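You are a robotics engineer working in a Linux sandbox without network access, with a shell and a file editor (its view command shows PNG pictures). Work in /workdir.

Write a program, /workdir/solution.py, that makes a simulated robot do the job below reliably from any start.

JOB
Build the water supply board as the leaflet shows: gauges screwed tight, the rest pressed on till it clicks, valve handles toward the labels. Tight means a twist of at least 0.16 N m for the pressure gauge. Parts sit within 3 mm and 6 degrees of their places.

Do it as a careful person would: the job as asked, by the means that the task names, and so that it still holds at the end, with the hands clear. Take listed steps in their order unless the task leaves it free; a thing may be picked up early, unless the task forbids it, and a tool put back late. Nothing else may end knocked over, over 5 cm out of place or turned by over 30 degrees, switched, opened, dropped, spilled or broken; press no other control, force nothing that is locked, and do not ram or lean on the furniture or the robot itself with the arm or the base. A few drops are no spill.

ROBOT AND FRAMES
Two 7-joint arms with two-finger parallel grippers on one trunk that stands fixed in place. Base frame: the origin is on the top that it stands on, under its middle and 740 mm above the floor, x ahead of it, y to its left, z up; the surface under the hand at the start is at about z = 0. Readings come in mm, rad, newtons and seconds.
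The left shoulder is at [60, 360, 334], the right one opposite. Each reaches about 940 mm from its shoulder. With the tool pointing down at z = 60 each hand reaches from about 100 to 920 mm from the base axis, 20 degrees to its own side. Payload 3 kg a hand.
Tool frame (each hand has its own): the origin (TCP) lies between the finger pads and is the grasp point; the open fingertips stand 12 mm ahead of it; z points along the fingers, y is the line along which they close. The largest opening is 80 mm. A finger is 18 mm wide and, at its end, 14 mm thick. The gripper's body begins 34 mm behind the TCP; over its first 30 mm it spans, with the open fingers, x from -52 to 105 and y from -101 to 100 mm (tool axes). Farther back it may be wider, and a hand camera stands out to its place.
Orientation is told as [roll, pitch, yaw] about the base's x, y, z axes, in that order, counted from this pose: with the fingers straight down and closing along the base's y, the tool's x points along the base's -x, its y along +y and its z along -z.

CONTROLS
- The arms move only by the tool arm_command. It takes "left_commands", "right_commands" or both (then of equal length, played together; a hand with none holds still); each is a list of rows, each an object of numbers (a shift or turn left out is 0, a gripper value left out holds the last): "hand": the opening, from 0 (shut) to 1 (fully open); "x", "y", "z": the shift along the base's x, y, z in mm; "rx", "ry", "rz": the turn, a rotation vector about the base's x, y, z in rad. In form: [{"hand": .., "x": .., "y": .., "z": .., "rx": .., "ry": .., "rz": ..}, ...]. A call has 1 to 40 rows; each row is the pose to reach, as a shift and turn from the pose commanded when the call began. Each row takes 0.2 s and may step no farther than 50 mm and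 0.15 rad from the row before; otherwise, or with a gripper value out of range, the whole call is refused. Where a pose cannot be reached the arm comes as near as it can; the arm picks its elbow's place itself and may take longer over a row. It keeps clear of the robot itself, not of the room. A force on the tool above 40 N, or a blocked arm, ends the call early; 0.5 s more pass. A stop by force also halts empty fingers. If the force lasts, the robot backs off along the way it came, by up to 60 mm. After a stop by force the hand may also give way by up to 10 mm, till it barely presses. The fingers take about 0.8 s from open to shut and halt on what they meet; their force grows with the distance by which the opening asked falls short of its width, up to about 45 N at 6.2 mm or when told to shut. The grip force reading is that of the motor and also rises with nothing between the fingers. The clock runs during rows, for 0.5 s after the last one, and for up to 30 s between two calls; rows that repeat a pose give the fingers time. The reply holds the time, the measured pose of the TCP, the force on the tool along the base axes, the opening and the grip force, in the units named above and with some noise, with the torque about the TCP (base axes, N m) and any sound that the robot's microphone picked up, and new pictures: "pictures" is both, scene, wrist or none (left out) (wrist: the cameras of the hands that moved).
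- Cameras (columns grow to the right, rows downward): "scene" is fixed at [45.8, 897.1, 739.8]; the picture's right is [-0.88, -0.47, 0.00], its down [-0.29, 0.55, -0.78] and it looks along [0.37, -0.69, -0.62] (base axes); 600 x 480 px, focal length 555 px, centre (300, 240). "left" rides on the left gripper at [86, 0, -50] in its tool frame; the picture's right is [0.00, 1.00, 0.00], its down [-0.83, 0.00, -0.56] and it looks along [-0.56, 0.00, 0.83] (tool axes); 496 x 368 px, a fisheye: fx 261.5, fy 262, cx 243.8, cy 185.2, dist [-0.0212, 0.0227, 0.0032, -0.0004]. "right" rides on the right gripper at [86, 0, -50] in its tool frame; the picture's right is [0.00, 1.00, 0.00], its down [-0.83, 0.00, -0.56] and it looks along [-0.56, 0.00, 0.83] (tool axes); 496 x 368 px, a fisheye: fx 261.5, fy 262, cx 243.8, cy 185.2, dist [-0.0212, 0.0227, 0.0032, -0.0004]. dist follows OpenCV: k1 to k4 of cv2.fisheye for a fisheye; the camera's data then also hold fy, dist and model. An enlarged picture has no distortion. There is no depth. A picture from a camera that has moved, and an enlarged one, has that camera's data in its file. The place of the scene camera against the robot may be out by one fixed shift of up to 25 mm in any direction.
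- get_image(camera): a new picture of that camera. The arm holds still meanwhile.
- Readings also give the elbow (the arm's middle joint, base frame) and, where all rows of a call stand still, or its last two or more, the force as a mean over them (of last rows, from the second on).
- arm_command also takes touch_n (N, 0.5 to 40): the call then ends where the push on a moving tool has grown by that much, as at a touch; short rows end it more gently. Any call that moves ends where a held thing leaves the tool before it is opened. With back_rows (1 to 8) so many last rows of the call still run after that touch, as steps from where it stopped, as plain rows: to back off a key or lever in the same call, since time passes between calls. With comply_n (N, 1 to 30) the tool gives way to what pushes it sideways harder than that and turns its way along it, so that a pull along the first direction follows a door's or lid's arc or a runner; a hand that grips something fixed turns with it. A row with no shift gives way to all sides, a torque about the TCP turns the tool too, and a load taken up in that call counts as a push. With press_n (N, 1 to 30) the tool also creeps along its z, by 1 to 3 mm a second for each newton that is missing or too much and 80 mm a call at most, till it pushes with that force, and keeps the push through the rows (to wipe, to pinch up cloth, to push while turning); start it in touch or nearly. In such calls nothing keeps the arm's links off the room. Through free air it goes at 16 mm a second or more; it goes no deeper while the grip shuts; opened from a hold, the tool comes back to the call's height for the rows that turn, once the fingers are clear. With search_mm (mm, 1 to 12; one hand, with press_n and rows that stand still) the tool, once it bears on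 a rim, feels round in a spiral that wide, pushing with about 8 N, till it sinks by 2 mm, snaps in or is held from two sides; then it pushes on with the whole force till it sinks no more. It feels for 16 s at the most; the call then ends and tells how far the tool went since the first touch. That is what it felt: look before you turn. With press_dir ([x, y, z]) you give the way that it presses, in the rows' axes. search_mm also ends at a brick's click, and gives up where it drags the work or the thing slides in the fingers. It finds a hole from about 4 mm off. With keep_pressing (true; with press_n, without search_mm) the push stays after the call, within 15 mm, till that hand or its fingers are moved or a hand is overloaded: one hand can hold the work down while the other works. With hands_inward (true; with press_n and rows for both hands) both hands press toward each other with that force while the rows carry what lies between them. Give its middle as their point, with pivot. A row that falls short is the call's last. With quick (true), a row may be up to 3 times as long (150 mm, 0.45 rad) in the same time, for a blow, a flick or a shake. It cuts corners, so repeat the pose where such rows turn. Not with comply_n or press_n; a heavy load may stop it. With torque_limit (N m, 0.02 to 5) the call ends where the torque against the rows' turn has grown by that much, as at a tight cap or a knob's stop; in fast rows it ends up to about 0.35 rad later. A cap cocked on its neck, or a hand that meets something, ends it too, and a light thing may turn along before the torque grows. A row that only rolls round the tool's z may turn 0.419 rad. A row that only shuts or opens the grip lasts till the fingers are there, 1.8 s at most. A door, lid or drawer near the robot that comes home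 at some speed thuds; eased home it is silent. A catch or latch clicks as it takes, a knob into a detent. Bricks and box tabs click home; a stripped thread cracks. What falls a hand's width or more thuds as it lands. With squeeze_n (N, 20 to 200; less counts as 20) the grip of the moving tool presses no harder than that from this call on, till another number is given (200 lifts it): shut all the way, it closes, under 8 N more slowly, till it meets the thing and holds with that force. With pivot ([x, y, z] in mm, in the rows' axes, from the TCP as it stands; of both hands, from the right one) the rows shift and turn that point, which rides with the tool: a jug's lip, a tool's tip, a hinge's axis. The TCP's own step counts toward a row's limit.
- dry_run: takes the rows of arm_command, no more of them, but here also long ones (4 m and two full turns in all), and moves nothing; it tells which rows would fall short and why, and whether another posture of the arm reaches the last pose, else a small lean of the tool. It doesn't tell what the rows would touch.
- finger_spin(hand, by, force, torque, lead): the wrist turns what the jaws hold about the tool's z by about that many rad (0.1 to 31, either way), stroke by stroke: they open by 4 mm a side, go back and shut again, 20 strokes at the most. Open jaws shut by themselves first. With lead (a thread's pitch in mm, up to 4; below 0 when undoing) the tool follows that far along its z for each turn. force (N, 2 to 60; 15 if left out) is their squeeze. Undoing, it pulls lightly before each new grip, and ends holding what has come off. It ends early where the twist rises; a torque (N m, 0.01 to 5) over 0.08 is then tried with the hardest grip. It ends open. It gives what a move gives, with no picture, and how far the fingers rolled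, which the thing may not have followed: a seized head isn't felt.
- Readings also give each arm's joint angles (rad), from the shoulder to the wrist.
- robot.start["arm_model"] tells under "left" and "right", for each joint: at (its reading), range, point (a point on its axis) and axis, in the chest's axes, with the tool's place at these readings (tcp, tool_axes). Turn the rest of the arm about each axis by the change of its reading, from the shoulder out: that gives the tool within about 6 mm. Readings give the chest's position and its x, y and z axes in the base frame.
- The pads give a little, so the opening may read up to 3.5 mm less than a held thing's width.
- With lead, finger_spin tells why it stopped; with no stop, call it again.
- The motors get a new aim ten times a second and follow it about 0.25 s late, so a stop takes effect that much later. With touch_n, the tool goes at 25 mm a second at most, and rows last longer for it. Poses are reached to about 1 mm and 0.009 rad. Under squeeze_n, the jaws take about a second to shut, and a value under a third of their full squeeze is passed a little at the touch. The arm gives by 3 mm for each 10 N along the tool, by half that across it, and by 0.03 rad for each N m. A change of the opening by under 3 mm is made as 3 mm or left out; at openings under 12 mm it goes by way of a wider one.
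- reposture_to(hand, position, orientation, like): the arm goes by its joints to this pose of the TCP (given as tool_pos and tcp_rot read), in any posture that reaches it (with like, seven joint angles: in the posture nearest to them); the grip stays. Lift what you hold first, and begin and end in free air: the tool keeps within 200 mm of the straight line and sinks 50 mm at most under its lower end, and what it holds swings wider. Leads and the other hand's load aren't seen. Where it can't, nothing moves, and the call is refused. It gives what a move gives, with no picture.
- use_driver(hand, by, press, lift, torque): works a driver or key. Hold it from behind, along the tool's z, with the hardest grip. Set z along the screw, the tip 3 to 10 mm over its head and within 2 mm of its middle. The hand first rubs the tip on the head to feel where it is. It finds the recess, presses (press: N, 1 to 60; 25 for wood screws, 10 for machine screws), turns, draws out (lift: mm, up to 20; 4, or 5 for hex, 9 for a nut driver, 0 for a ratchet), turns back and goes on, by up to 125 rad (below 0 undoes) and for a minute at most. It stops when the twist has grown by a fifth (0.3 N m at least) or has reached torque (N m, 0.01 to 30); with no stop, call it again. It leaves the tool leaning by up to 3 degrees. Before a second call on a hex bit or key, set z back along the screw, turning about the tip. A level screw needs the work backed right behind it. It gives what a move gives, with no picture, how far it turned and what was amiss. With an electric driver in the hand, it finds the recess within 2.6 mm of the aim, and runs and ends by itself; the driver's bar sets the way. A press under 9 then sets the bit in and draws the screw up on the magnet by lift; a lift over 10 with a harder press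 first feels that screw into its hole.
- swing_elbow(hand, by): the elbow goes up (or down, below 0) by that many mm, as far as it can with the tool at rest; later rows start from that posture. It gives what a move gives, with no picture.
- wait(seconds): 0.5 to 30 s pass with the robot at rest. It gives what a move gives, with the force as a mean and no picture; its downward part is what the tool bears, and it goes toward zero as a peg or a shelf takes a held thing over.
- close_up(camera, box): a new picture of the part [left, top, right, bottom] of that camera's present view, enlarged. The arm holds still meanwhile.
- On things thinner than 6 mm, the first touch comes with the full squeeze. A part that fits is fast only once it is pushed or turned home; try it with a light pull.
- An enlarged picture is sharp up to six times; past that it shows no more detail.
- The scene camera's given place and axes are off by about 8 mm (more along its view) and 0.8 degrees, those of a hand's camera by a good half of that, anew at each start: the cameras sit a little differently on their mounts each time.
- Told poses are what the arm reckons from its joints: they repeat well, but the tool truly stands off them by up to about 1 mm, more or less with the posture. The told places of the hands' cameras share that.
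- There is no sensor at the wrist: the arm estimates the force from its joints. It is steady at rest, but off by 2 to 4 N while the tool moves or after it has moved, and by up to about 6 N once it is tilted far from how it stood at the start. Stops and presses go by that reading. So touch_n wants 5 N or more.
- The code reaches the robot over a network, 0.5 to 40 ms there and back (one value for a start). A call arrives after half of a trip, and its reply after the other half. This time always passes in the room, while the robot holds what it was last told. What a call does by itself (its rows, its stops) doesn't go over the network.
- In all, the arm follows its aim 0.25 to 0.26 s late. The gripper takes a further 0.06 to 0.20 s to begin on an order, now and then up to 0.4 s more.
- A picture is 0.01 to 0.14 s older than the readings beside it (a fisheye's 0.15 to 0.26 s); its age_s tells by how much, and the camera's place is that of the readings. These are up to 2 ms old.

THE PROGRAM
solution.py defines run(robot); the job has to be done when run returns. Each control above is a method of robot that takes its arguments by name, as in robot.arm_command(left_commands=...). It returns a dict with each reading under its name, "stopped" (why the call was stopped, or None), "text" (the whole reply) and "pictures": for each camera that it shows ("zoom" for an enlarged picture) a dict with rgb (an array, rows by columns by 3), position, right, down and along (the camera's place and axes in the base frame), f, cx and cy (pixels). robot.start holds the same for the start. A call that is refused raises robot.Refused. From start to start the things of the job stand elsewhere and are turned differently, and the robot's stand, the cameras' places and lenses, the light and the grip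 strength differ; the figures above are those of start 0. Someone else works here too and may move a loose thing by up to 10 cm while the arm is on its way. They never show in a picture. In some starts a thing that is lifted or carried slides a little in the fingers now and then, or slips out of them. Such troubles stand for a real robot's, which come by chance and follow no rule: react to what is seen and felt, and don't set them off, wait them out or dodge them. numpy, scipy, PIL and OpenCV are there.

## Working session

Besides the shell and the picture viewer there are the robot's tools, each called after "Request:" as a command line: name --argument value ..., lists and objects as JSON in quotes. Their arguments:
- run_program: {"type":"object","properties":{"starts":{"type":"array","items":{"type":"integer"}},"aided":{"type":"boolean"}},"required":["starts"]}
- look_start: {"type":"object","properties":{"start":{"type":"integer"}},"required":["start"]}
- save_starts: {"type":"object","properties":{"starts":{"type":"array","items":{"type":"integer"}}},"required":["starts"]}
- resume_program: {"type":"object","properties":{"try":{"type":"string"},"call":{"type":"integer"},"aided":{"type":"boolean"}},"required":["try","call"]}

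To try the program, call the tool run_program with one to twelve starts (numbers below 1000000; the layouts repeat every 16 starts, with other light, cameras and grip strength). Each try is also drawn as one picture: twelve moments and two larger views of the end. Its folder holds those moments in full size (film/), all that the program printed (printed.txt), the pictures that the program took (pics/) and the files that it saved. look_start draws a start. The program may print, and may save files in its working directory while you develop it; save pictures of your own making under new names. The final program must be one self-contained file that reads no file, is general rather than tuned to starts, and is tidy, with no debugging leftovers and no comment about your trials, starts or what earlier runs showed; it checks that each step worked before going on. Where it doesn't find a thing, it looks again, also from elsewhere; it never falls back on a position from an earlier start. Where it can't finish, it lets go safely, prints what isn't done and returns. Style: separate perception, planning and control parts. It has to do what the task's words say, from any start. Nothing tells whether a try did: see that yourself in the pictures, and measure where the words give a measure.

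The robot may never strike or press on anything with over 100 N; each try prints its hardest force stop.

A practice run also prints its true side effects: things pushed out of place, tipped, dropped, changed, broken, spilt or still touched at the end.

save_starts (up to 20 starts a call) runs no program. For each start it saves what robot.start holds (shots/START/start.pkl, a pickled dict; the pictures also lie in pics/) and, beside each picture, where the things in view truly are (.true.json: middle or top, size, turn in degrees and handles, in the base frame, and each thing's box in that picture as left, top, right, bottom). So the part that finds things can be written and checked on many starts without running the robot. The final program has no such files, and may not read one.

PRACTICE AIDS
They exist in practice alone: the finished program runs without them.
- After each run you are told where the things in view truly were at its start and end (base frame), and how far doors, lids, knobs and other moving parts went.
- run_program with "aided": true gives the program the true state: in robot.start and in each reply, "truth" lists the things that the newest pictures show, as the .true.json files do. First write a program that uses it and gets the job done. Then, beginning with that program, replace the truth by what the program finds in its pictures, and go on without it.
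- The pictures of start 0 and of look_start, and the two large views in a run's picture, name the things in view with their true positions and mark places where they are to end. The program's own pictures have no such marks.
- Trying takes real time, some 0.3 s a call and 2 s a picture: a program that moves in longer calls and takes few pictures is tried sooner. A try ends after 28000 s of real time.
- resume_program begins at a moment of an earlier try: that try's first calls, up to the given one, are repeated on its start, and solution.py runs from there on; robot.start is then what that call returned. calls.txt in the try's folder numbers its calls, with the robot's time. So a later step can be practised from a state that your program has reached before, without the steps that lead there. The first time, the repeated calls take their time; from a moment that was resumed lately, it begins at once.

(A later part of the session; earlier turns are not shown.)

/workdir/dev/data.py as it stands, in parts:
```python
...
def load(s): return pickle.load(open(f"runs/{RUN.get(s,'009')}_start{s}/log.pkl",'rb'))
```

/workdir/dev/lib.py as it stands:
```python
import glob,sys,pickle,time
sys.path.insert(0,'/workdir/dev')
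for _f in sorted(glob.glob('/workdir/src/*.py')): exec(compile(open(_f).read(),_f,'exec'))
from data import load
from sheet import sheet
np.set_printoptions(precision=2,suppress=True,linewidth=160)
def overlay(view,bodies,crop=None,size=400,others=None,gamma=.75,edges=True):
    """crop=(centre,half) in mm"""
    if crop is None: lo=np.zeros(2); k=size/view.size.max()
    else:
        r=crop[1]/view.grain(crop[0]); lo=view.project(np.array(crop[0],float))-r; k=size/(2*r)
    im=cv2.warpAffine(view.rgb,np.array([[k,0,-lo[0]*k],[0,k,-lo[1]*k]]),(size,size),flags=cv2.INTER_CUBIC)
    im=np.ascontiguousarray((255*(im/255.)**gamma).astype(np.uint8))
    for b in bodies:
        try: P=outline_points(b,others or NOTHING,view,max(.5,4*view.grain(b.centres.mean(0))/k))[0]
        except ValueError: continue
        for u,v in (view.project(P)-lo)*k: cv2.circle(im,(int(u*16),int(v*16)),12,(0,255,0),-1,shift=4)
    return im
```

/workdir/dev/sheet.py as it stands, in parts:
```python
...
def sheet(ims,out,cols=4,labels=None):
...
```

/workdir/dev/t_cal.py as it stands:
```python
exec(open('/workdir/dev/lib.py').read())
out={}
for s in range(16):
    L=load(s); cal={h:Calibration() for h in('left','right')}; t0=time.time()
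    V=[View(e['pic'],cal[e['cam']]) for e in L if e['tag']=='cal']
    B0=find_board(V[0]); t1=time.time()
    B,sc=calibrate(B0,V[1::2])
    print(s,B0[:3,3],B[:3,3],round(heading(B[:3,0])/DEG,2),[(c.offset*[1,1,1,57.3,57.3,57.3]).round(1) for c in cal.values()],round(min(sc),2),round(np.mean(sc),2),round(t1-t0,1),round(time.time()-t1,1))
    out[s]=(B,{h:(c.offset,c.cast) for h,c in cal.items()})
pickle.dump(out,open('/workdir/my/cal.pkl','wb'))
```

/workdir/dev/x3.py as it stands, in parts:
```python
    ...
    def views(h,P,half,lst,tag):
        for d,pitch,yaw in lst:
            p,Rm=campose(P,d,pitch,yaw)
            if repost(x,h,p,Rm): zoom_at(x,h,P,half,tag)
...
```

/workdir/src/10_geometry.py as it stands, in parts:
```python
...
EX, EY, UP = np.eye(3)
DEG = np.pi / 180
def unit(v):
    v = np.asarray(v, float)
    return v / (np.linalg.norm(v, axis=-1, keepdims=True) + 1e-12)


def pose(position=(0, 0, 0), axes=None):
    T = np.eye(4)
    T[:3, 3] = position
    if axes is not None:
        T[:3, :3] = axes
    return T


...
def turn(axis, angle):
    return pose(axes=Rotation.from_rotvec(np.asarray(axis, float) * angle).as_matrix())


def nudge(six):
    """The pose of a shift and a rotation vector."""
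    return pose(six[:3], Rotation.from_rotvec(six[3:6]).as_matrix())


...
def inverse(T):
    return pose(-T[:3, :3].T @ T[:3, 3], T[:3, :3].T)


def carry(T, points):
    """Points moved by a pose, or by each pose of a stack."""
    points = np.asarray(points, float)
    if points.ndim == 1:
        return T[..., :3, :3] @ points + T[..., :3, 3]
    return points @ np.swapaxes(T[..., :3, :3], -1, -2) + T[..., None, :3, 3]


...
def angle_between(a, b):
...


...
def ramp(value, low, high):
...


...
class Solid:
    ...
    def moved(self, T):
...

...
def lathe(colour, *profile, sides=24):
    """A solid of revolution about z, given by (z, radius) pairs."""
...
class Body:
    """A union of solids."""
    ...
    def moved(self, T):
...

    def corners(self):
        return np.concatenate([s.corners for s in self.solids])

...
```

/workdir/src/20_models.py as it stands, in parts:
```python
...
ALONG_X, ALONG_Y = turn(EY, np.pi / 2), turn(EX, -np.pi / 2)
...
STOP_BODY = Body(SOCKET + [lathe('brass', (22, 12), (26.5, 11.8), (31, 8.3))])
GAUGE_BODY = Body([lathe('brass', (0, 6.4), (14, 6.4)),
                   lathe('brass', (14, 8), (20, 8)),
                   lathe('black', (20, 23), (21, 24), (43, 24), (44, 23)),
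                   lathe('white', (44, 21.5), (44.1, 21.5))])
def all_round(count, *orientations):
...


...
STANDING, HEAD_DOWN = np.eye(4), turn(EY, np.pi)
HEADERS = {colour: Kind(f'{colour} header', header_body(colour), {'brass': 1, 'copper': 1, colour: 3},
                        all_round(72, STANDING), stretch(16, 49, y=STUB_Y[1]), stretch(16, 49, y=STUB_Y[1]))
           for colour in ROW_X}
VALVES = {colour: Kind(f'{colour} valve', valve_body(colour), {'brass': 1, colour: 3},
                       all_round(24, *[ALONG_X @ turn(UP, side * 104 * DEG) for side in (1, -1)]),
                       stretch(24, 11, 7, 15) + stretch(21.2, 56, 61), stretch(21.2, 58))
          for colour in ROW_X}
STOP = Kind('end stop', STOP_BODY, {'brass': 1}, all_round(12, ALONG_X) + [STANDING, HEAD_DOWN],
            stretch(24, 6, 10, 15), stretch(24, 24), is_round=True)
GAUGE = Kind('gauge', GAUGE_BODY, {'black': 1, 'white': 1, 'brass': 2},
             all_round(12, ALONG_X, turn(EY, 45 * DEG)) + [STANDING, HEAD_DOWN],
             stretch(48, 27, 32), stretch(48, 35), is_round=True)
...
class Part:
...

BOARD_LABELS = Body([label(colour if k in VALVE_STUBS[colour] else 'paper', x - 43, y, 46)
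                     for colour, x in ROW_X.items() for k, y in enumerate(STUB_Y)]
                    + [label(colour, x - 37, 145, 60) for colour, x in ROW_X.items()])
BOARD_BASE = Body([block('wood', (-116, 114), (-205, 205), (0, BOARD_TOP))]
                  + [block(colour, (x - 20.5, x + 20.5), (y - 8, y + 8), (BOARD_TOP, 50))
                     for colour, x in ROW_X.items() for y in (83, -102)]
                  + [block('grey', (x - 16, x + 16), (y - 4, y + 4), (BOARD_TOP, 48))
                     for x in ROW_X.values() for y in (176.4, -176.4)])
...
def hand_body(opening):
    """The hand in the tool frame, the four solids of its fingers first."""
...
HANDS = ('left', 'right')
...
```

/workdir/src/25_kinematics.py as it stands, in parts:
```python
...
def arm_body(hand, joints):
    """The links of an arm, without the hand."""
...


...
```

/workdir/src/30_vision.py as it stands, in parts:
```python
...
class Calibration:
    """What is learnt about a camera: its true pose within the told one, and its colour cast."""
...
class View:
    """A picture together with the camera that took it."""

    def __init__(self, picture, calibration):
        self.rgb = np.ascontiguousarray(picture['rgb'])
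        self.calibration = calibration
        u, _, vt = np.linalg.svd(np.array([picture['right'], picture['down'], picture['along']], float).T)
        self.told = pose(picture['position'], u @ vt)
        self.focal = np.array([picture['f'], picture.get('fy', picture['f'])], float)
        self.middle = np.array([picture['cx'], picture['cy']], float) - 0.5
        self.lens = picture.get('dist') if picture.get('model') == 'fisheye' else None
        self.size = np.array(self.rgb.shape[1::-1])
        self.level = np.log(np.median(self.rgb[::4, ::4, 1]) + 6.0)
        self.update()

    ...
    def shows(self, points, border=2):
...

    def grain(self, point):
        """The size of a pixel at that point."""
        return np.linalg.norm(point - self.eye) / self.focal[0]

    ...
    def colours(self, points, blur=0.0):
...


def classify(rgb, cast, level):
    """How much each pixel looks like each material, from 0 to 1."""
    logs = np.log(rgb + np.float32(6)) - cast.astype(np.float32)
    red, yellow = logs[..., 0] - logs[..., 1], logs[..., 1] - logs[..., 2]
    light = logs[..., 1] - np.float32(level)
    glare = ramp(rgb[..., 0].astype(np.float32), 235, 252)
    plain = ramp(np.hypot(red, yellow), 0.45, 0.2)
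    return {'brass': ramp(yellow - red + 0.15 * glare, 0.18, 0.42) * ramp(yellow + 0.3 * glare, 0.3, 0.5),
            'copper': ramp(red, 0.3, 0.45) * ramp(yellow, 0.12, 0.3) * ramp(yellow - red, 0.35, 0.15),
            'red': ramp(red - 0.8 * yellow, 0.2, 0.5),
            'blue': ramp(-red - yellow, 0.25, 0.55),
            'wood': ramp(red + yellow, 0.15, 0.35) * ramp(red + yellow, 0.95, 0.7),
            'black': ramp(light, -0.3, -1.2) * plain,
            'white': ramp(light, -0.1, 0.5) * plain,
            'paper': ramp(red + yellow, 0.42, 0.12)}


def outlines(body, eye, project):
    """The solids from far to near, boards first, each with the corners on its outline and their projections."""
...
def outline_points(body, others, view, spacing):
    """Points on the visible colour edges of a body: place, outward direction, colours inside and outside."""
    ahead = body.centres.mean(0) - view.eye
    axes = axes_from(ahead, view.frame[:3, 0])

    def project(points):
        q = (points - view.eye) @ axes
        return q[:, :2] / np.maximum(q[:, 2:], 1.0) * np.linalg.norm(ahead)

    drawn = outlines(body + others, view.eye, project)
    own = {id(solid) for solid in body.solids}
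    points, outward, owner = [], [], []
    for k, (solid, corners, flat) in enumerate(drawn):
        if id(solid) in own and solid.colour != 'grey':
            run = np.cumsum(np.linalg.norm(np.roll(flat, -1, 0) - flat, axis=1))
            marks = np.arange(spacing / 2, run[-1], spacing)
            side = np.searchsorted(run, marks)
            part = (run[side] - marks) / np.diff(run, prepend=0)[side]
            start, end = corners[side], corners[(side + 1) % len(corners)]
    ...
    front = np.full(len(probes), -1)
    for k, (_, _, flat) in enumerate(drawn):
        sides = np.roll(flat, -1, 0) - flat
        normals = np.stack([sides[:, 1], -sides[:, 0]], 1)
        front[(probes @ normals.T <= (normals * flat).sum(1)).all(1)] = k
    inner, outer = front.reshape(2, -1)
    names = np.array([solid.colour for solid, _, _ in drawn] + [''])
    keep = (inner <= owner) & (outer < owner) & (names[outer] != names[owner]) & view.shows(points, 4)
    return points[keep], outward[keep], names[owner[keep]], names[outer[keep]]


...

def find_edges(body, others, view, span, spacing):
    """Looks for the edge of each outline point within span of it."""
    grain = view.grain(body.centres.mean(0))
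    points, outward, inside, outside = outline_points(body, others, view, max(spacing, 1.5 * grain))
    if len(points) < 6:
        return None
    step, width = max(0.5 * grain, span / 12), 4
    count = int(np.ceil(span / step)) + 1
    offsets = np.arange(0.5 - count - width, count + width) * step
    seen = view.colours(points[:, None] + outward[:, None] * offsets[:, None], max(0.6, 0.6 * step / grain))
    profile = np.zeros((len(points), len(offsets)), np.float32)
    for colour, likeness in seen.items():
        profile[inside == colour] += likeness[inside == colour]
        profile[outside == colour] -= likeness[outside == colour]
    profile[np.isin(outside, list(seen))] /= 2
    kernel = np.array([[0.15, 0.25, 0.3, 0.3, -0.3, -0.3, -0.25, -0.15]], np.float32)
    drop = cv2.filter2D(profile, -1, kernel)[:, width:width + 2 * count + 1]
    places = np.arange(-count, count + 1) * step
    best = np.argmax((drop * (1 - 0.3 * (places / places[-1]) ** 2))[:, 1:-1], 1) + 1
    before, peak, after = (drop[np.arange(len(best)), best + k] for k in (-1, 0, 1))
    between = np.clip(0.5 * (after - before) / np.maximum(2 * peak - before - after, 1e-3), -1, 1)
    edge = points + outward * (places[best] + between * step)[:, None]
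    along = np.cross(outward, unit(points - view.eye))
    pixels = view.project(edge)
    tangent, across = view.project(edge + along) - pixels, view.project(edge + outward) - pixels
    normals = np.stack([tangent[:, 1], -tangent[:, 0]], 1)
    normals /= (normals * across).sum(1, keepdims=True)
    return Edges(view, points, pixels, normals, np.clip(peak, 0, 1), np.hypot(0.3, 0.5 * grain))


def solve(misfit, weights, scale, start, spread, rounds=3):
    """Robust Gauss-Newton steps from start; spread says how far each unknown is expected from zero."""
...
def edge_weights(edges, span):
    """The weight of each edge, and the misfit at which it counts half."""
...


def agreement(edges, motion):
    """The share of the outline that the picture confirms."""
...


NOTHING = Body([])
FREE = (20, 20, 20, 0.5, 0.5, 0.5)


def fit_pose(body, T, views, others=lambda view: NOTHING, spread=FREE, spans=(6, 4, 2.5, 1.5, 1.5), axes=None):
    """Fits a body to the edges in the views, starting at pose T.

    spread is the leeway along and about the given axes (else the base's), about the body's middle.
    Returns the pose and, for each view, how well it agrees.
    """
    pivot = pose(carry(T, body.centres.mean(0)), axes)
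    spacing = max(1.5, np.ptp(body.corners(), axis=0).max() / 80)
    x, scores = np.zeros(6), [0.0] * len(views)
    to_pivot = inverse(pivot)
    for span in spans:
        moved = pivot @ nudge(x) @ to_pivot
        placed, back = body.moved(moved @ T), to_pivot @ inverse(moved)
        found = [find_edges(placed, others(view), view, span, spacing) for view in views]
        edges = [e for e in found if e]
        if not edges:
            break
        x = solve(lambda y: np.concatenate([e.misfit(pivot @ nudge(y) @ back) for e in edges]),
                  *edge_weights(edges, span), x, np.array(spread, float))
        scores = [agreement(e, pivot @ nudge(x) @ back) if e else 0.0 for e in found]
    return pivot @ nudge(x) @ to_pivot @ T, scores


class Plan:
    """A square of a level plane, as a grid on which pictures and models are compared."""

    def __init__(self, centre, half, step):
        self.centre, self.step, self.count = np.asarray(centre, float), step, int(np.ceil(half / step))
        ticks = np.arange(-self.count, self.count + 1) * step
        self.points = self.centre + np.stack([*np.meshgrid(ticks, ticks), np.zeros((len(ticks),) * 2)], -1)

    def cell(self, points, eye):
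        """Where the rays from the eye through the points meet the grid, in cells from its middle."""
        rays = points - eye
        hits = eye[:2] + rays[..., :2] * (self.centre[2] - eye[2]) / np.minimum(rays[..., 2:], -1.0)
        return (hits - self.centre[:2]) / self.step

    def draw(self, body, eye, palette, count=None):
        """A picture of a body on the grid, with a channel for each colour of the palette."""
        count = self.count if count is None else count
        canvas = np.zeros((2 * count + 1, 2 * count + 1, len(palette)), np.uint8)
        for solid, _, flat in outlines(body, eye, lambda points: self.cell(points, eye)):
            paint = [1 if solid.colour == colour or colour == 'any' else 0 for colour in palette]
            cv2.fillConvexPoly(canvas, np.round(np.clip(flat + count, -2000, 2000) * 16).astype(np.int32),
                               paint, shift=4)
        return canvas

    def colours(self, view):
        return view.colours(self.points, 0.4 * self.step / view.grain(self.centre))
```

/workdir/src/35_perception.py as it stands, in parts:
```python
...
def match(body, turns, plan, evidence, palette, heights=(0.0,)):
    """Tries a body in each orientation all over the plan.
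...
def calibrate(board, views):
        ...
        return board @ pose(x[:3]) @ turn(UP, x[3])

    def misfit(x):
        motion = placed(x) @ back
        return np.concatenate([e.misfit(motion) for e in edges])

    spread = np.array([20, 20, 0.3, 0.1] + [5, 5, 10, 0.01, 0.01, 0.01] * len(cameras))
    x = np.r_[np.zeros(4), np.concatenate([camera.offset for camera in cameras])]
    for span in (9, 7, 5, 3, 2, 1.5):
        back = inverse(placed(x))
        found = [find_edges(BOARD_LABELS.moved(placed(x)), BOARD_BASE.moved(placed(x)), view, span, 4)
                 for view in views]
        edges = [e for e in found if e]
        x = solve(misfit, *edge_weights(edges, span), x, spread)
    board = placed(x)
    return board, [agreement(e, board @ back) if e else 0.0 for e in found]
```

```bash
cd /workdir; python - <<'E'
import re
s=open('src/20_models.py').read()
s=s.replace("x - 43, y, 46","x - 42, y, 46").replace("x - 37, 145, 60","x - 36, 145, 60").replace("(-116, 114), (-205, 205)","(-115, 115), (-205, 205)")
open('src/20_models.py','w').write(s)
s=open('src/30_vision.py').read()
s=s.replace('''    """A picture together with the camera that took it."""

    def __init__(self, picture, calibration):
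        self.rgb = np.ascontiguousarray(picture['rgb'])
        self.calibration = calibration
''','''    """A picture together with the camera that took it, and the robot as it then stood in the way."""

    def __init__(self, picture, calibration, cover=NOTHING):
        self.rgb = np.ascontiguousarray(picture['rgb'])
        self.calibration, self.cover = calibration, cover
''')
s=s.replace("NOTHING = Body([])\nFREE","FREE")
s=s.replace("""            'white': ramp""","""            'hole': ramp(light, -0.3, -1.0),
            'white': ramp""")
s=s.replace("others=lambda view: NOTHING","others=NOTHING").replace("others(view), view, span","others, view, span")
s=s.replace("""    drawn = outlines(body + others, view.eye, project)
""","""    drawn = outlines(body + others, view.eye, project)
""")
s=s.replace("""    return points[keep], outward[keep]""","""    keep &= ~view.hides(points)
    return points[keep], outward[keep]""")
s=s.replace('''    def grain(self''','''    def hides(self, points):
        return self.cover.blocks(self.eye, points)

    def grain(self''')
open('src/30_vision.py','w').write(s)
s=open('src/10_geometry.py').read()
s+='''
    def blocks(self, eye, points):
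        """Whether the box round any solid lies between the eye and each point."""
        flat = points.reshape(-1, 3)
        rays = (flat - eye).astype(np.float32)
        hidden = np.zeros(len(flat), bool)
        for frame, half in zip(self.frames, self.halves):
            start = carry(inverse(frame), eye)
            if (np.abs(start) > half).any():
                steps = frame[:3, :3].T.astype(np.float32) @ rays.T + np.float32(1e-6)
                a, b = (((side * half - start).astype(np.float32)[:, None] / steps) for side in (-1, 1))
                entry, leave = np.minimum(a, b).max(0), np.maximum(a, b).min(0)
                hidden |= (entry < leave) & (entry < 1) & (entry > 0)
        return hidden.reshape(points.shape[:-1])


NOTHING = Body([])
'''
open('src/10_geometry.py','w').write(s)
s=open('src/35_perception.py').read()
s=s.replace("for span in (9, 7, 5, 3, 2, 1.5):","for span in (16, 13, 9, 6, 4, 3, 2, 1.5):")
s+='''

class Patch:
    """What some views show of a square of the bench, less what the known things account for."""

    def __init__(self, centre, half, step, views, known):
        self.plan, self.views = Plan(centre, half, step), views
        self.evidence = []
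        for view in views:
            open_to_view = view.shows(self.plan.points) & ~view.hides(self.plan.points)
            self.evidence.append({colour: (likeness - np.float32(0.5)) * open_to_view
                                  for colour, likeness in self.plan.colours(view).items() if colour in PART_COLOURS})
        self.discount(known)

    def discount(self, body):
        reach = 1.5 * self.plan.count * self.plan.step + 60
        body = Body(s for s in body.solids if s.colour != 'wood'
                    and np.linalg.norm(s.frame[:3, 3] - self.plan.centre) < reach + s.half.max())
        for view, evidence in zip(self.views, self.evidence):
            for colour, picture in evidence.items():
                same = Body(s for s in body.solids if s.colour in (colour, 'grey'))
                mask = self.plan.draw(same, view.eye, ('any',))
                picture[(cv2.dilate(mask, np.ones((3, 3), np.uint8)) > 0) & (picture > 0)] = -0.1

    def amount(self, colour):
        """The largest area of a colour that any view shows."""
        return max((evidence[colour] > 0).sum() for evidence in self.evidence) * self.plan.step ** 2

    def search(self, kind, turns):
        """The best score and pose for a kind of part in any of these orientations."""
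        pictures = [(view.eye, np.stack([evidence[c] * weight for c, weight in kind.colours.items()], -1))
                    for view, evidence in zip(self.views, self.evidence)]
        return match(kind.body, turns, self.plan, pictures, tuple(kind.colours), (0, 5, 10, 16))[0]

    def fill(self, part):
        """For each of a part's colours: the area that should show it, and the share that does."""
        palette = tuple(part.kind.colours)
        areas, sums = np.full(len(palette), 1e-3), np.zeros(len(palette))
        for view, evidence in zip(self.views, self.evidence):
            pictures = np.stack([evidence[colour] for colour in palette], -1)
            masks = self.plan.draw(part.body, view.eye, palette) * (pictures != 0)
            areas += masks.sum((0, 1))
            sums += (masks * (pictures + 0.5)).sum((0, 1))
        return areas * self.plan.step ** 2 / len(self.views), sums / areas


PART_COLOURS = ('brass', 'copper', 'red', 'blue', 'black', 'white')


def refine(part, views, known):
    """Improves the rough pose of a resting part. Returns the part and how sure it is, from 0 to 1."""
    kind = part.kind
    patch = Patch(part.centre, 1.2 * kind.radius + 10, max(1.2, kind.radius / 60), views, known)
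    score, T = patch.search(kind, [pose(axes=part.pose[:3, :3])])
    axes = (EX, EY) if kind.is_round else (EX, EY, UP)
    for _ in range(6):
        tried = patch.search(kind, [pose(axes=T[:3, :3]) @ turn(axis, side * 6 / kind.radius)
                                    for axis in axes for side in (1, -1)])
        if tried[0] < score + 0.01 * abs(score):
            break
        score, T = tried
    near = Body(s for s in known.solids if np.linalg.norm(s.frame[:3, 3] - part.centre) < kind.radius + 40 + s.half.max())
    starts = [T, T @ pose(kind.middle) @ HEAD_DOWN @ pose(-kind.middle)] if kind is STOP else [T]
    fits = [fit_pose(kind.body, start, views, near, (6, 6, 4, 0.2, 0.2, 0.2)) for start in starts]
    T, scores = max(fits, key=lambda fit: np.mean(fit[1]))
    part = Part(kind, T)
    return part, np.mean(scores), patch.fill(part)
'''
open('src/35_perception.py','w').write(s)
E
cat >> dev/lib.py <<'E'
KINDS={'hot ball valve':VALVES['red'],'cold ball valve':VALVES['blue'],'brass end stop':STOP,'pressure gauge':GAUGE,'hot water header':HEADERS['red'],'cold water header':HEADERS['blue']}
def cover_of(state):
    b=NOTHING
    for h in HANDS:
        q=np.array(state[h+'_joint angles']); T=pose(state[h+'_tool_pos'],Rotation.from_euler('xyz',state[h+'_tcp_rot']).as_matrix())@FINGERS_DOWN
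        b=b+arm_body(h,q)+hand_body(state[h+'_grip_width']).moved(T)
    return b
def tilt_of(T): return angle_between(T[:3,2],UP)/DEG
E
python dev/t_cal.py | cut -c1-150 | sed -n '11,12p'
cat > dev/t_p1.py <<'E'
exec(open('/workdir/dev/lib.py').read())
C=pickle.load(open('my/cal.pkl','rb'))
ims=[];labs=[];out=[]
for s in map(int,sys.argv[1:]):
    L=load(s); B,cc=C[s]; cal={h:Calibration(*cc[h]) for h in cc}
    known=(BOARD_BASE+BOARD_LABELS).moved(B)
    groups={}
    for e in L:
        if 'thing' in e and 'header' not in e['tag']: groups.setdefault((e['tag'],tuple(np.round(np.array(e['thing']['centre'])/6))),[]).append(e)
    for (name,_),es in groups.items():
        t=es[0]['thing']; c=np.array(t['centre'],float); kind=KINDS[name]
        V=[View(e['pic'],cal[e['cam']],cover_of(e['state'])) for e in es]
        V=[v for v in V if not v.hides(c[None])[0]]
        V.sort(key=lambda v:-unit(v.eye-c)[2]); V=V[:3]
        if len(V)<2: continue
        t0=time.time()
        patch=Patch(c*[1,1,0]+[3,-4,18],50,2,V,known); sc,T=patch.search(kind,kind.rests); t1=time.time()
        p,ag,(areas,fill)=refine(Part(kind,T),V,known)
        print(s,name[:9],len(V),'sc',round(sc),'err',(p.centre-c).round(1),'tilt',round(tilt_of(p.pose)),t['tilt'],'ag',round(ag,2),areas.round(),fill.round(2),round(t1-t0,1),round(time.time()-t1,1))
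        ims.append(overlay(V[0],[p.body],(c,48),320)); labs.append(f'{s} {name}')
        out.append((s,name,p.pose,V))
sheet(ims[:24],'my/o.png',6,labs)
E
python dev/t_p1.py 0 5 9
```

```text
10 [ 278. -152.    0.] [ 279.25 -154.81   -0.23] -0.3 [array([-2.4, -2.7,  7.9, -0.3, -0.2,  0.5]), array([ 5.9,  2.8,  6.1, -0. , -0.5,  0.4])] 0.77 
11 [318.  -4.   0.] [329.36  -4.89  -0.22] 0.35 [array([-1.9,  4.5,  7.1, -0.6, -0.1, -0.2]), array([-1.3,  0.9, -7.9,  0.3, -0.1, -0.1])] 0.72 0.9 1.
0 cold ball 3 sc 789 err [0.3 2.  2.8] tilt 94 94 ag 0.58 [1828.  388.] [0.84 0.77] 0.5 0.4
0 cold ball 3 sc 650 err [ 1.3  2.2 -1.4] tilt 94 94 ag 0.49 [1872.  232.] [0.86 0.79] 0.4 0.8
0 brass end 3 sc 213 err [-0.9  0.4  5.2] tilt 4 90 ag 0.48 [691.] [0.81] 0.1 0.3
0 pressure  3 sc 562 err [ 3.1 -1.9 -2. ] tilt 5 0 ag 0.42 [1139. 1696.    4.] [0.51 0.84 0.  ] 0.3 0.3
0 pressure  3 sc 517 err [ 5.  -1.  -3.6] tilt 10 0 ag 0.61 [ 738. 1692.    0.] [0.39 0.9  0.  ] 0.3 0.4
0 hot ball  2 sc 902 err [2.1 1.1 0. ] tilt 93 94 ag 0.7 [1751.  428.] [0.87 0.71] 0.3 0.3
0 hot ball  3 sc 771 err [-0.9  1.1 -0.8] tilt 95 94 ag 0.71 [1771.  220.] [0.91 0.79] 0.5 0.7
0 brass end 3 sc 262 err [-0.5  0.6 -1.2] tilt 94 90 ag 0.58 [819.] [0.87] 0.1 0.3
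0 cold ball 3 sc 789 err [ 0.7 -2.4  5.7] tilt 96 94 ag 0.51 [1869.  264.] [0.87 0.73] 0.4 0.3
0 brass end 3 sc 199 err [ 0.4  0.9 -1.4] tilt 92 90 ag 0.64 [719.] [0.85] 0.1 0.3
5 pressure  3 sc 536 err [ 0.7 -0.8  1.5] tilt 1 0 ag 0.72 [ 874. 1717.    0.] [0.36 0.91 0.  ] 0.3 0.3
5 cold ball 3 sc 680 err [-0.3 -0.2 -0.5] tilt 93 94 ag 0.74 [2004.  259.] [0.85 0.72] 0.4 0.6
5 hot ball  3 sc 889 err [-0.8 -1.1 -1.3] tilt 86 87 ag 0.82 [1831.  251.] [0.91 0.85] 0.5 0.4
5 hot ball  3 sc 722 err [ 0.1  0.7 -2.5] tilt 94 91 ag 0.67 [1745.  192.] [0.9  0.76] 0.5 0.7
5 brass end 2 sc 31 err [6.1 2.1 2.7] tilt 10 90 ag 0.16 [737.] [0.42] 0.0 0.2
5 brass end 3 sc 260 err [ 0.3  0.5 -2.1] tilt 98 90 ag 0.67 [728.] [0.89] 0.1 0.3
5 pressure  3 sc 170 err [ 0.5 -1.5 -0.2] tilt 84 91 ag 0.4 [1989.    0.  425.] [0.51 0.   0.74] 0.3 0.4
5 cold ball 3 sc 665 err [-0.6 -1.9 -0.3] tilt 94 94 ag 0.51 [1710.  347.] [0.83 0.72] 0.5 0.4
5 cold ball 3 sc 696 err [-0.2 -2.2 -0.4] tilt 95 94 ag 0.52 [1787.  315.] [0.85 0.66] 0.5 0.4
5 brass end 2 sc 253 err [ 1.7  1.7 -1.9] tilt 86 90 ag 0.41 [865.] [0.82] 0.0 0.2
9 cold ball 3 sc 792 err [-0.4  0.4  4.3] tilt 92 94 ag 0.6 [1813.  269.] [0.86 0.77] 0.5 0.4
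9 hot ball  3 sc 809 err [-1.7  0.1 -1.5] tilt 94 94 ag 0.66 [1771.  307.] [0.89 0.74] 0.5 0.5
9 hot ball  3 sc 868 err [-1.8  0.  -1.4] tilt 94 94 ag 0.6 [1869.  394.] [0.86 0.84] 0.5 0.5
9 pressure  3 sc 654 err [ 1.1 -0.3 -1.8] tilt 3 0 ag 0.5 [ 720. 1708.    0.] [0.44 0.91 0.  ] 0.3 0.3
9 pressure  3 sc 131 err [ 0.  -0.1 -2.6] tilt 91 91 ag 0.53 [1538.  212.  299.] [0.51 0.53 0.8 ] 0.3 0.3
9 cold ball 3 sc 775 err [-0.7  1.3 -0.3] tilt 93 94 ag 0.83 [1893.  299.] [0.88 0.78] 0.5 0.5
9 cold ball 2 sc 848 err [ 0.1  0.6 -3. ] tilt 93 94 ag 0.74 [2259.  315.] [0.87 0.73] 0.3 0.2
9 brass end 3 sc 221 err [-1.  -0.3 -3.3] tilt 94 90 ag 0.74 [731.] [0.88] 0.1 0.3
9 brass end 3 sc 232 err [-1.1  1.4  0.8] tilt 91 90 ag 0.72 [820.] [0.84] 0.1 0.3
9 brass end 3 sc 222 err [-0.2  1.1  0.5] tilt 95 90 ag 0.72 [768.] [0.87] 0.1 0.3
```

View /workdir/my/o.png

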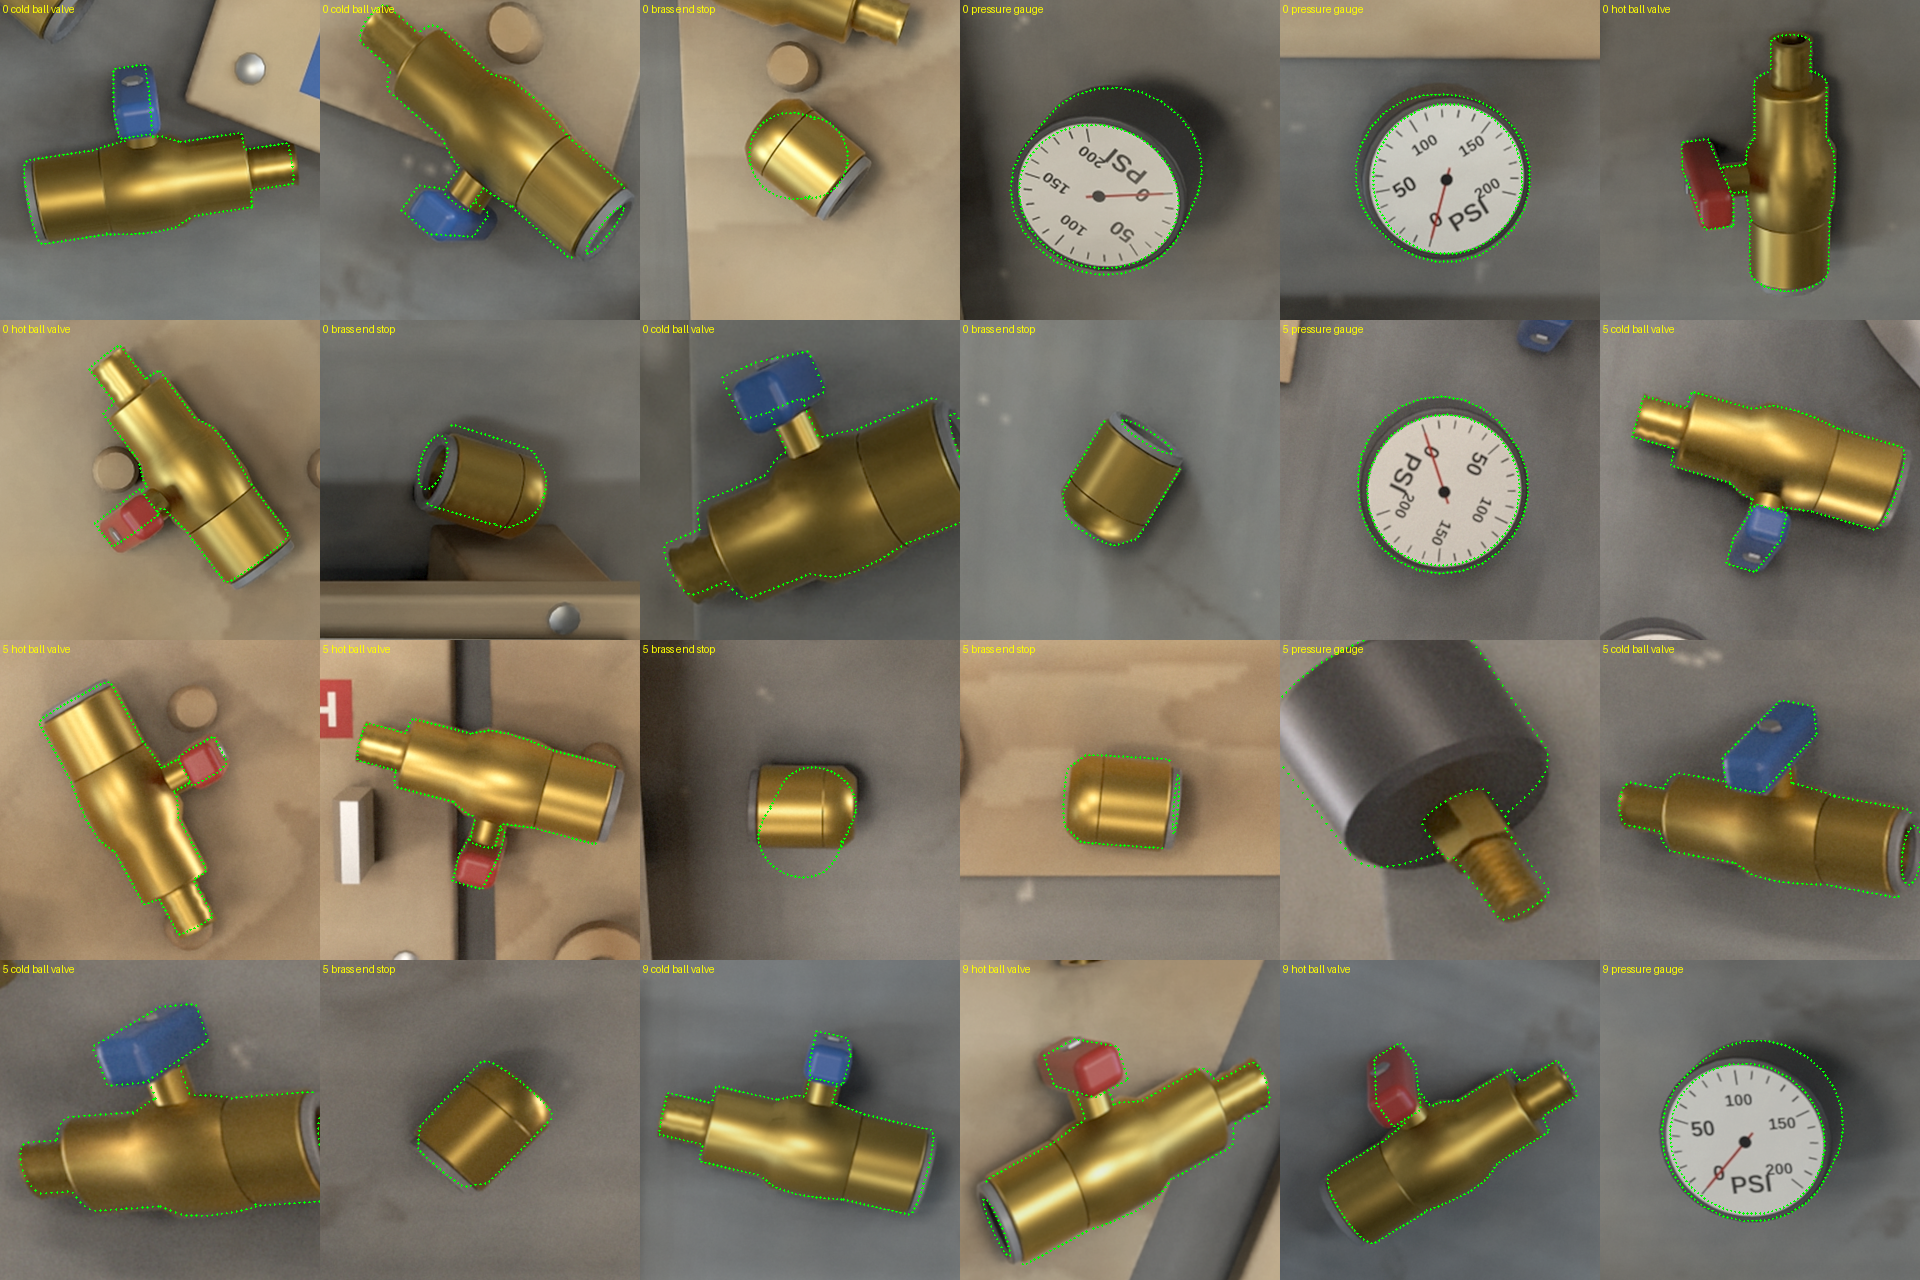

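```bash
cd /workdir; python - <<'E'
s=open('src/30_vision.py').read()
a=s.index("FREE = (20"); b=s.index("class Plan:")
s=s[:a]+'''def fit_pose(body, T, views, others, spread, spans=(6, 4, 2.5, 1.5), axes=None):
    """Fits a body to the edges in the views, starting at pose T.

    spread is the leeway along and about the given axes (else the base's), about the body's middle.
    Several views may each be a little off, as the arms are. Returns the pose and how well the views agree.
    """
    pivot = pose(carry(T, body.centres.mean(0)), axes)
    local = inverse(pivot) @ T
    spacing = max(1.5, np.ptp(body.corners(), axis=0).max() / 60)
    spread = np.r_[spread, np.full(2 * len(views), 0.3 if len(views) > 1 else 0.001)]

    def placed(x, k):
        return pose(views[k].frame[:3, :2] @ x[6 + 2 * k:8 + 2 * k]) @ pivot @ nudge(x) @ local

    x, score = np.zeros(len(spread)), 0.0
    for span in spans:
        found = {k: find_edges(body.moved(placed(x, k)), others, view, span, spacing) for k, view in enumerate(views)}
        edges = {k: e for k, e in found.items() if e}
        if not edges:
            break
        back = {k: inverse(placed(x, k)) for k in edges}
        x = solve(lambda y: np.concatenate([e.misfit(placed(y, k) @ back[k]) for k, e in edges.items()]),
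                  *edge_weights(edges.values(), span), x, spread)
        score = np.average([agreement(e, placed(x, k) @ back[k]) for k, e in edges.items()],
                           weights=[len(e.points) for e in edges.values()])
    return pivot @ nudge(x) @ local, score


'''+s[b:]
s=s.replace("ramp(light, -0.3, -1.2) * plain","ramp(light, 0.0, -0.9) * plain")
open('src/30_vision.py','w').write(s)
s=open('src/20_models.py').read()
s=s.replace("*[ALONG_X @ turn(UP, side * 104 * DEG) for side in (1, -1)]","*[turn(EY, 94 * DEG) @ turn(UP, side * 104 * DEG) for side in (1, -1)]")
s=s.replace("""GAUGE_BODY = Body([lathe('brass', (0, 6.4), (14, 6.4)),
                   lathe('brass', (14, 8), (20, 8)),
                   lathe('black', (20, 23), (21, 24), (43, 24), (44, 23)),""","""GAUGE_BODY = Body([lathe('brass', (0, 6.4), (13, 6.4)),
                   lathe('brass', (13, 7.6), (21, 7.6)),
                   lathe('black', (21, 23), (22, 24), (43, 24), (44, 23)),""")
s=s.replace("all_round(12, ALONG_X, turn(EY, 45 * DEG))","all_round(12, ALONG_X, turn(EY, 40 * DEG))")
open('src/20_models.py','w').write(s)
s=open('src/35_perception.py').read()
s=s.replace('''"""The best score and pose for a kind of part in any of these orientations."""''','''"""The best score and pose for a kind of part in each of these orientations, best first."""''').replace("(0, 5, 10, 16))[0]","(0, 5, 10, 16))")
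a=s.index("def refine(")
s=s[:a]+'''def refine(part, views, known):
    """Finds how a part rests near where it is thought to be. Returns the part and how sure that is."""
    kind = part.kind
    patch = Patch(part.centre, 1.2 * kind.radius + 10, max(1.2, kind.radius / 60), views, known)
    near = known.near(part.centre, kind.radius + 30)
    ranked = patch.search(kind, kind.rests if kind.is_round else [pose(axes=part.pose[:3, :3])])
    fits = [fit_pose(kind.body, T, views, near, (6, 6, 3, 0.001, 0.001, 0.3))
            for score, T in ranked[:6] if score > 0.6 * ranked[0][0]]
    score, T = ranked[0]
    for _ in range(6):
        better = patch.search(kind, [pose(axes=T[:3, :3]) @ turn(axis, side * 6 / kind.radius)
                                     for axis in np.eye(3)[:2 if kind.is_round else 3] for side in (1, -1)])[0]
        if better[0] < score + 0.01 * abs(score):
            break
        score, T = better
    starts = [T] + [fit[0] for fit in sorted(fits, key=lambda fit: -fit[1])[:2]]
    leaning = [fit_pose(kind.body, start, views, near, (6, 6, 4, 0.2, 0.2, 0.2)) for start in starts]
    T, agreed = max(fits + [(T, agreed - 0.06) for T, agreed in leaning], key=lambda fit: fit[1])
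    part = Part(kind, T)
    return part, agreed, patch.fill(part)
'''
s=s.replace('''        reach = 1.5 * self.plan.count * self.plan.step + 60
        body = Body(s for s in body.solids if s.colour != 'wood'
                    and np.linalg.norm(s.frame[:3, 3] - self.plan.centre) < reach + s.half.max())
''','''        body = body.near(self.plan.centre, 1.5 * self.plan.count * self.plan.step + 40)
''')
open('src/35_perception.py','w').write(s)
s=open('src/10_geometry.py').read()
s=s.replace('''    def corners(self):
''','''    def near(self, point, reach):
        gaps = np.linalg.norm(self.centres - point, axis=1) - np.linalg.norm(self.halves, axis=1)
        return Body(itertools.compress(self.solids, gaps < reach))

    def corners(self):
''')
open('src/10_geometry.py','w').write(s)
E
sed -i 's/sc,T=patch.search(kind,kind.rests);/sc,T=patch.search(kind,kind.rests)[0];/' dev/t_p1.py
python dev/t_cal.py >/dev/null; python dev/t_p1.py 0 5 9 2 4| awk '{$3="";print}' | cut -c1-130
```

```text
0 cold  3 sc 796 err [-0. 2. 1.5] tilt 94 94 ag 0.68 [1815. 381.] [0.85 0.79] 0.4 0.5
0 cold  3 sc 663 err [ 0.7 2.4 -2.5] tilt 93 94 ag 0.7 [1872. 234.] [0.86 0.77] 0.4 0.9
0 brass  3 sc 213 err [-0.6 0.4 1.3] tilt 90 90 ag 0.72 [709.] [0.85] 0.1 0.9
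0 pressure  sc 724 err [ 2.5 -0.5 -1. ] tilt 0 0 ag 0.53 [1147. 1682. 5.] [0.63 0.84 0.02] 0.2 0.8
0 pressure  sc 680 err [ 2.6 -0.6 -3.5] tilt 0 0 ag 0.63 [ 809. 1656. 2.] [0.59 0.9 0. ] 0.3 1.3
0 hot  2 sc 905 err [ 4.3 0.8 -0.3] tilt 94 94 ag 0.73 [1759. 395.] [0.87 0.78] 0.3 0.4
0 hot  3 sc 759 err [-0.9 0.9 -1.4] tilt 94 94 ag 0.76 [1779. 211.] [0.91 0.81] 0.5 0.7
0 brass  3 sc 262 err [ 0.2 0.5 -1. ] tilt 90 90 ag 0.72 [841.] [0.86] 0.1 1.1
0 cold  3 sc 795 err [ 0.9 -2.1 4.5] tilt 94 94 ag 0.67 [1878. 242.] [0.87 0.78] 0.5 0.6
0 brass  3 sc 199 err [ 0.9 1.2 -0.4] tilt 90 90 ag 0.62 [737.] [0.83] 0.1 1.1
5 pressure  sc 788 err [ 1.3 -1.2 2.1] tilt 0 0 ag 0.85 [ 885. 1698. 0.] [0.64 0.92 0. ] 0.3 1.2
5 cold  3 sc 715 err [-0.5 0.1 -1.9] tilt 94 94 ag 0.75 [2005. 233.] [0.85 0.76] 0.4 0.6
5 hot  3 sc 855 err [-0.5 -0.9 -1.8] tilt 86 87 ag 0.8 [1827. 256.] [0.91 0.82] 0.4 0.7
5 hot  3 sc 722 err [ 0.1 0.6 -3.1] tilt 92 91 ag 0.74 [1760. 186.] [0.9 0.77] 0.4 0.9
5 brass  2 sc 31 err [4.8 1.1 2.9] tilt 180 90 ag 0.1 [334.] [0.52] 0.1 0.2
5 brass  3 sc 260 err [ 0.2 -0.2 -2.9] tilt 90 90 ag 0.86 [760.] [0.87] 0.1 1.0
5 pressure  sc 565 err [-0.2 -2.1 0.1] tilt 90 91 ag 0.5 [2021. 0. 435.] [0.69 0. 0.74] 0.3 1.2
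5 cold  3 sc 687 err [ 0.7 -0.5 -2.7] tilt 94 94 ag 0.57 [1718. 335.] [0.84 0.73] 0.5 0.6
5 cold  3 sc 699 err [ 0.9 -1.2 -1.9] tilt 94 94 ag 0.61 [1798. 293.] [0.86 0.69] 0.4 0.5
5 brass  2 sc 253 err [ 2.9 0.6 -3.2] tilt 90 90 ag 0.55 [903.] [0.85] 0.0 0.7
9 cold  3 sc 793 err [-0.5 0.7 3. ] tilt 94 94 ag 0.69 [1831. 238.] [0.85 0.82] 0.5 0.6
9 hot  3 sc 808 err [-1.6 0. -2. ] tilt 94 94 ag 0.77 [1731. 284.] [0.88 0.76] 0.4 0.6
9 hot  3 sc 889 err [-1.5 -0.5 -1.8] tilt 94 94 ag 0.72 [1903. 373.] [0.85 0.88] 0.4 0.7
9 pressure  sc 799 err [-0.3 0.6 -0.4] tilt 0 0 ag 0.76 [ 739. 1695. 0.] [0.65 0.91 0. ] 0.3 0.9
9 pressure  sc 495 err [-0.1 0.2 -2.9] tilt 90 91 ag 0.71 [1475. 215. 308.] [0.77 0.53 0.81] 0.3 0.9
9 cold  3 sc 790 err [-0.6 1.3 -0.9] tilt 94 94 ag 0.82 [1902. 287.] [0.88 0.8 ] 0.4 0.7
9 cold  2 sc 810 err [-0.4 0.5 -3. ] tilt 94 94 ag 0.74 [2242. 320.] [0.87 0.71] 0.3 0.5
9 brass  3 sc 221 err [-1.1 0.2 -3.7] tilt 90 90 ag 0.91 [756.] [0.86] 0.1 1.0
9 brass  3 sc 232 err [-0.9 1.3 0.4] tilt 90 90 ag 0.7 [813.] [0.84] 0.1 1.0
9 brass  3 sc 222 err [-0. 1.8 -0.7] tilt 90 90 ag 0.85 [798.] [0.85] 0.1 1.1
2 cold  3 sc 529 err [-0.2 2.2 -1.9] tilt 94 94 ag 0.58 [1884. 306.] [0.8 0.66] 0.5 0.8
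2 cold  3 sc 454 err [-0.6 1.4 0.2] tilt 83 83 ag 0.68 [1872. 183.] [0.87 0.69] 0.4 1.2
2 cold  3 sc 723 err [-0.2 0. -2. ] tilt 87 88 ag 0.77 [1893. 229.] [0.89 0.76] 0.4 0.7
2 hot  3 sc 649 err [-0.6 1.5 -0.8] tilt 81 80 ag 0.72 [1896. 207.] [0.88 0.86] 0.4 1.1
2 hot  2 sc 909 err [ 2.6 -0.3 1.8] tilt 94 94 ag 0.67 [1776. 476.] [0.82 0.86] 0.3 0.5
2 pressure  sc 821 err [-0.5 0.3 1.9] tilt 0 0 ag 0.69 [ 814. 1703. 0.] [0.63 0.92 0. ] 0.2 0.9
2 pressure  sc 556 err [0.2 0.1 0.6] tilt 0 0 ag 0.77 [ 783. 1689. 0.] [0.48 0.85 0. ] 0.3 0.9
2 brass  3 sc 240 err [ 1.2 0.3 -2.2] tilt 90 90 ag 0.8 [825.] [0.86] 0.1 1.0
2 brass  3 sc 232 err [ 0.1 0.1 -0.7] tilt 90 90 ag 0.77 [720.] [0.86] 0.1 1.0
2 brass  3 sc 212 err [-0.2 0.1 0.3] tilt 95 90 ag 0.75 [775.] [0.85] 0.1 1.0
4 cold  3 sc 781 err [-1.1 0.6 3. ] tilt 92 94 ag 0.63 [1807. 268.] [0.86 0.76] 0.4 0.6
4 hot  3 sc 806 err [-0.2 0.8 0.8] tilt 94 94 ag 0.78 [1817. 276.] [0.88 0.82] 0.4 0.7
4 brass  3 sc 238 err [-0.8 -0.3 0. ] tilt 88 90 ag 0.71 [889.] [0.82] 0.1 1.0
4 brass  3 sc 192 err [ 0.9 -0.7 2.1] tilt 94 90 ag 0.57 [798.] [0.79] 0.1 1.0
4 pressure  sc 632 err [ 1.5 0. -3.5] tilt 90 91 ag 0.54 [1572. 0. 376.] [0.8 0. 0.77] 0.3 1.1
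4 pressure  sc 565 err [ 1.8 -0.7 -0.9] tilt 0 0 ag 0.72 [ 736. 1668. 0.] [0.48 0.87 0. ] 0.2 1.4
4 cold  3 sc 742 err [ 0.4 0.1 -3.7] tilt 94 94 ag 0.74 [1862. 259.] [0.9 0.63] 0.4 0.5
4 cold  3 sc 419 err [-0.7 -0.7 -0.1] tilt 112 111 ag 0.66 [1549. 388.] [0.84 0.82] 0.4 1.2
4 hot  3 sc 653 err [ 0.2 0.5 -6.5] tilt 93 94 ag 0.72 [1687. 258.] [0.9 0.86] 0.4 0.9
4 brass  3 sc 270 err [ 0.5 0.3 -0.5] tilt 90 90 ag 0.74 [933.] [0.85] 0.1 1.0
```

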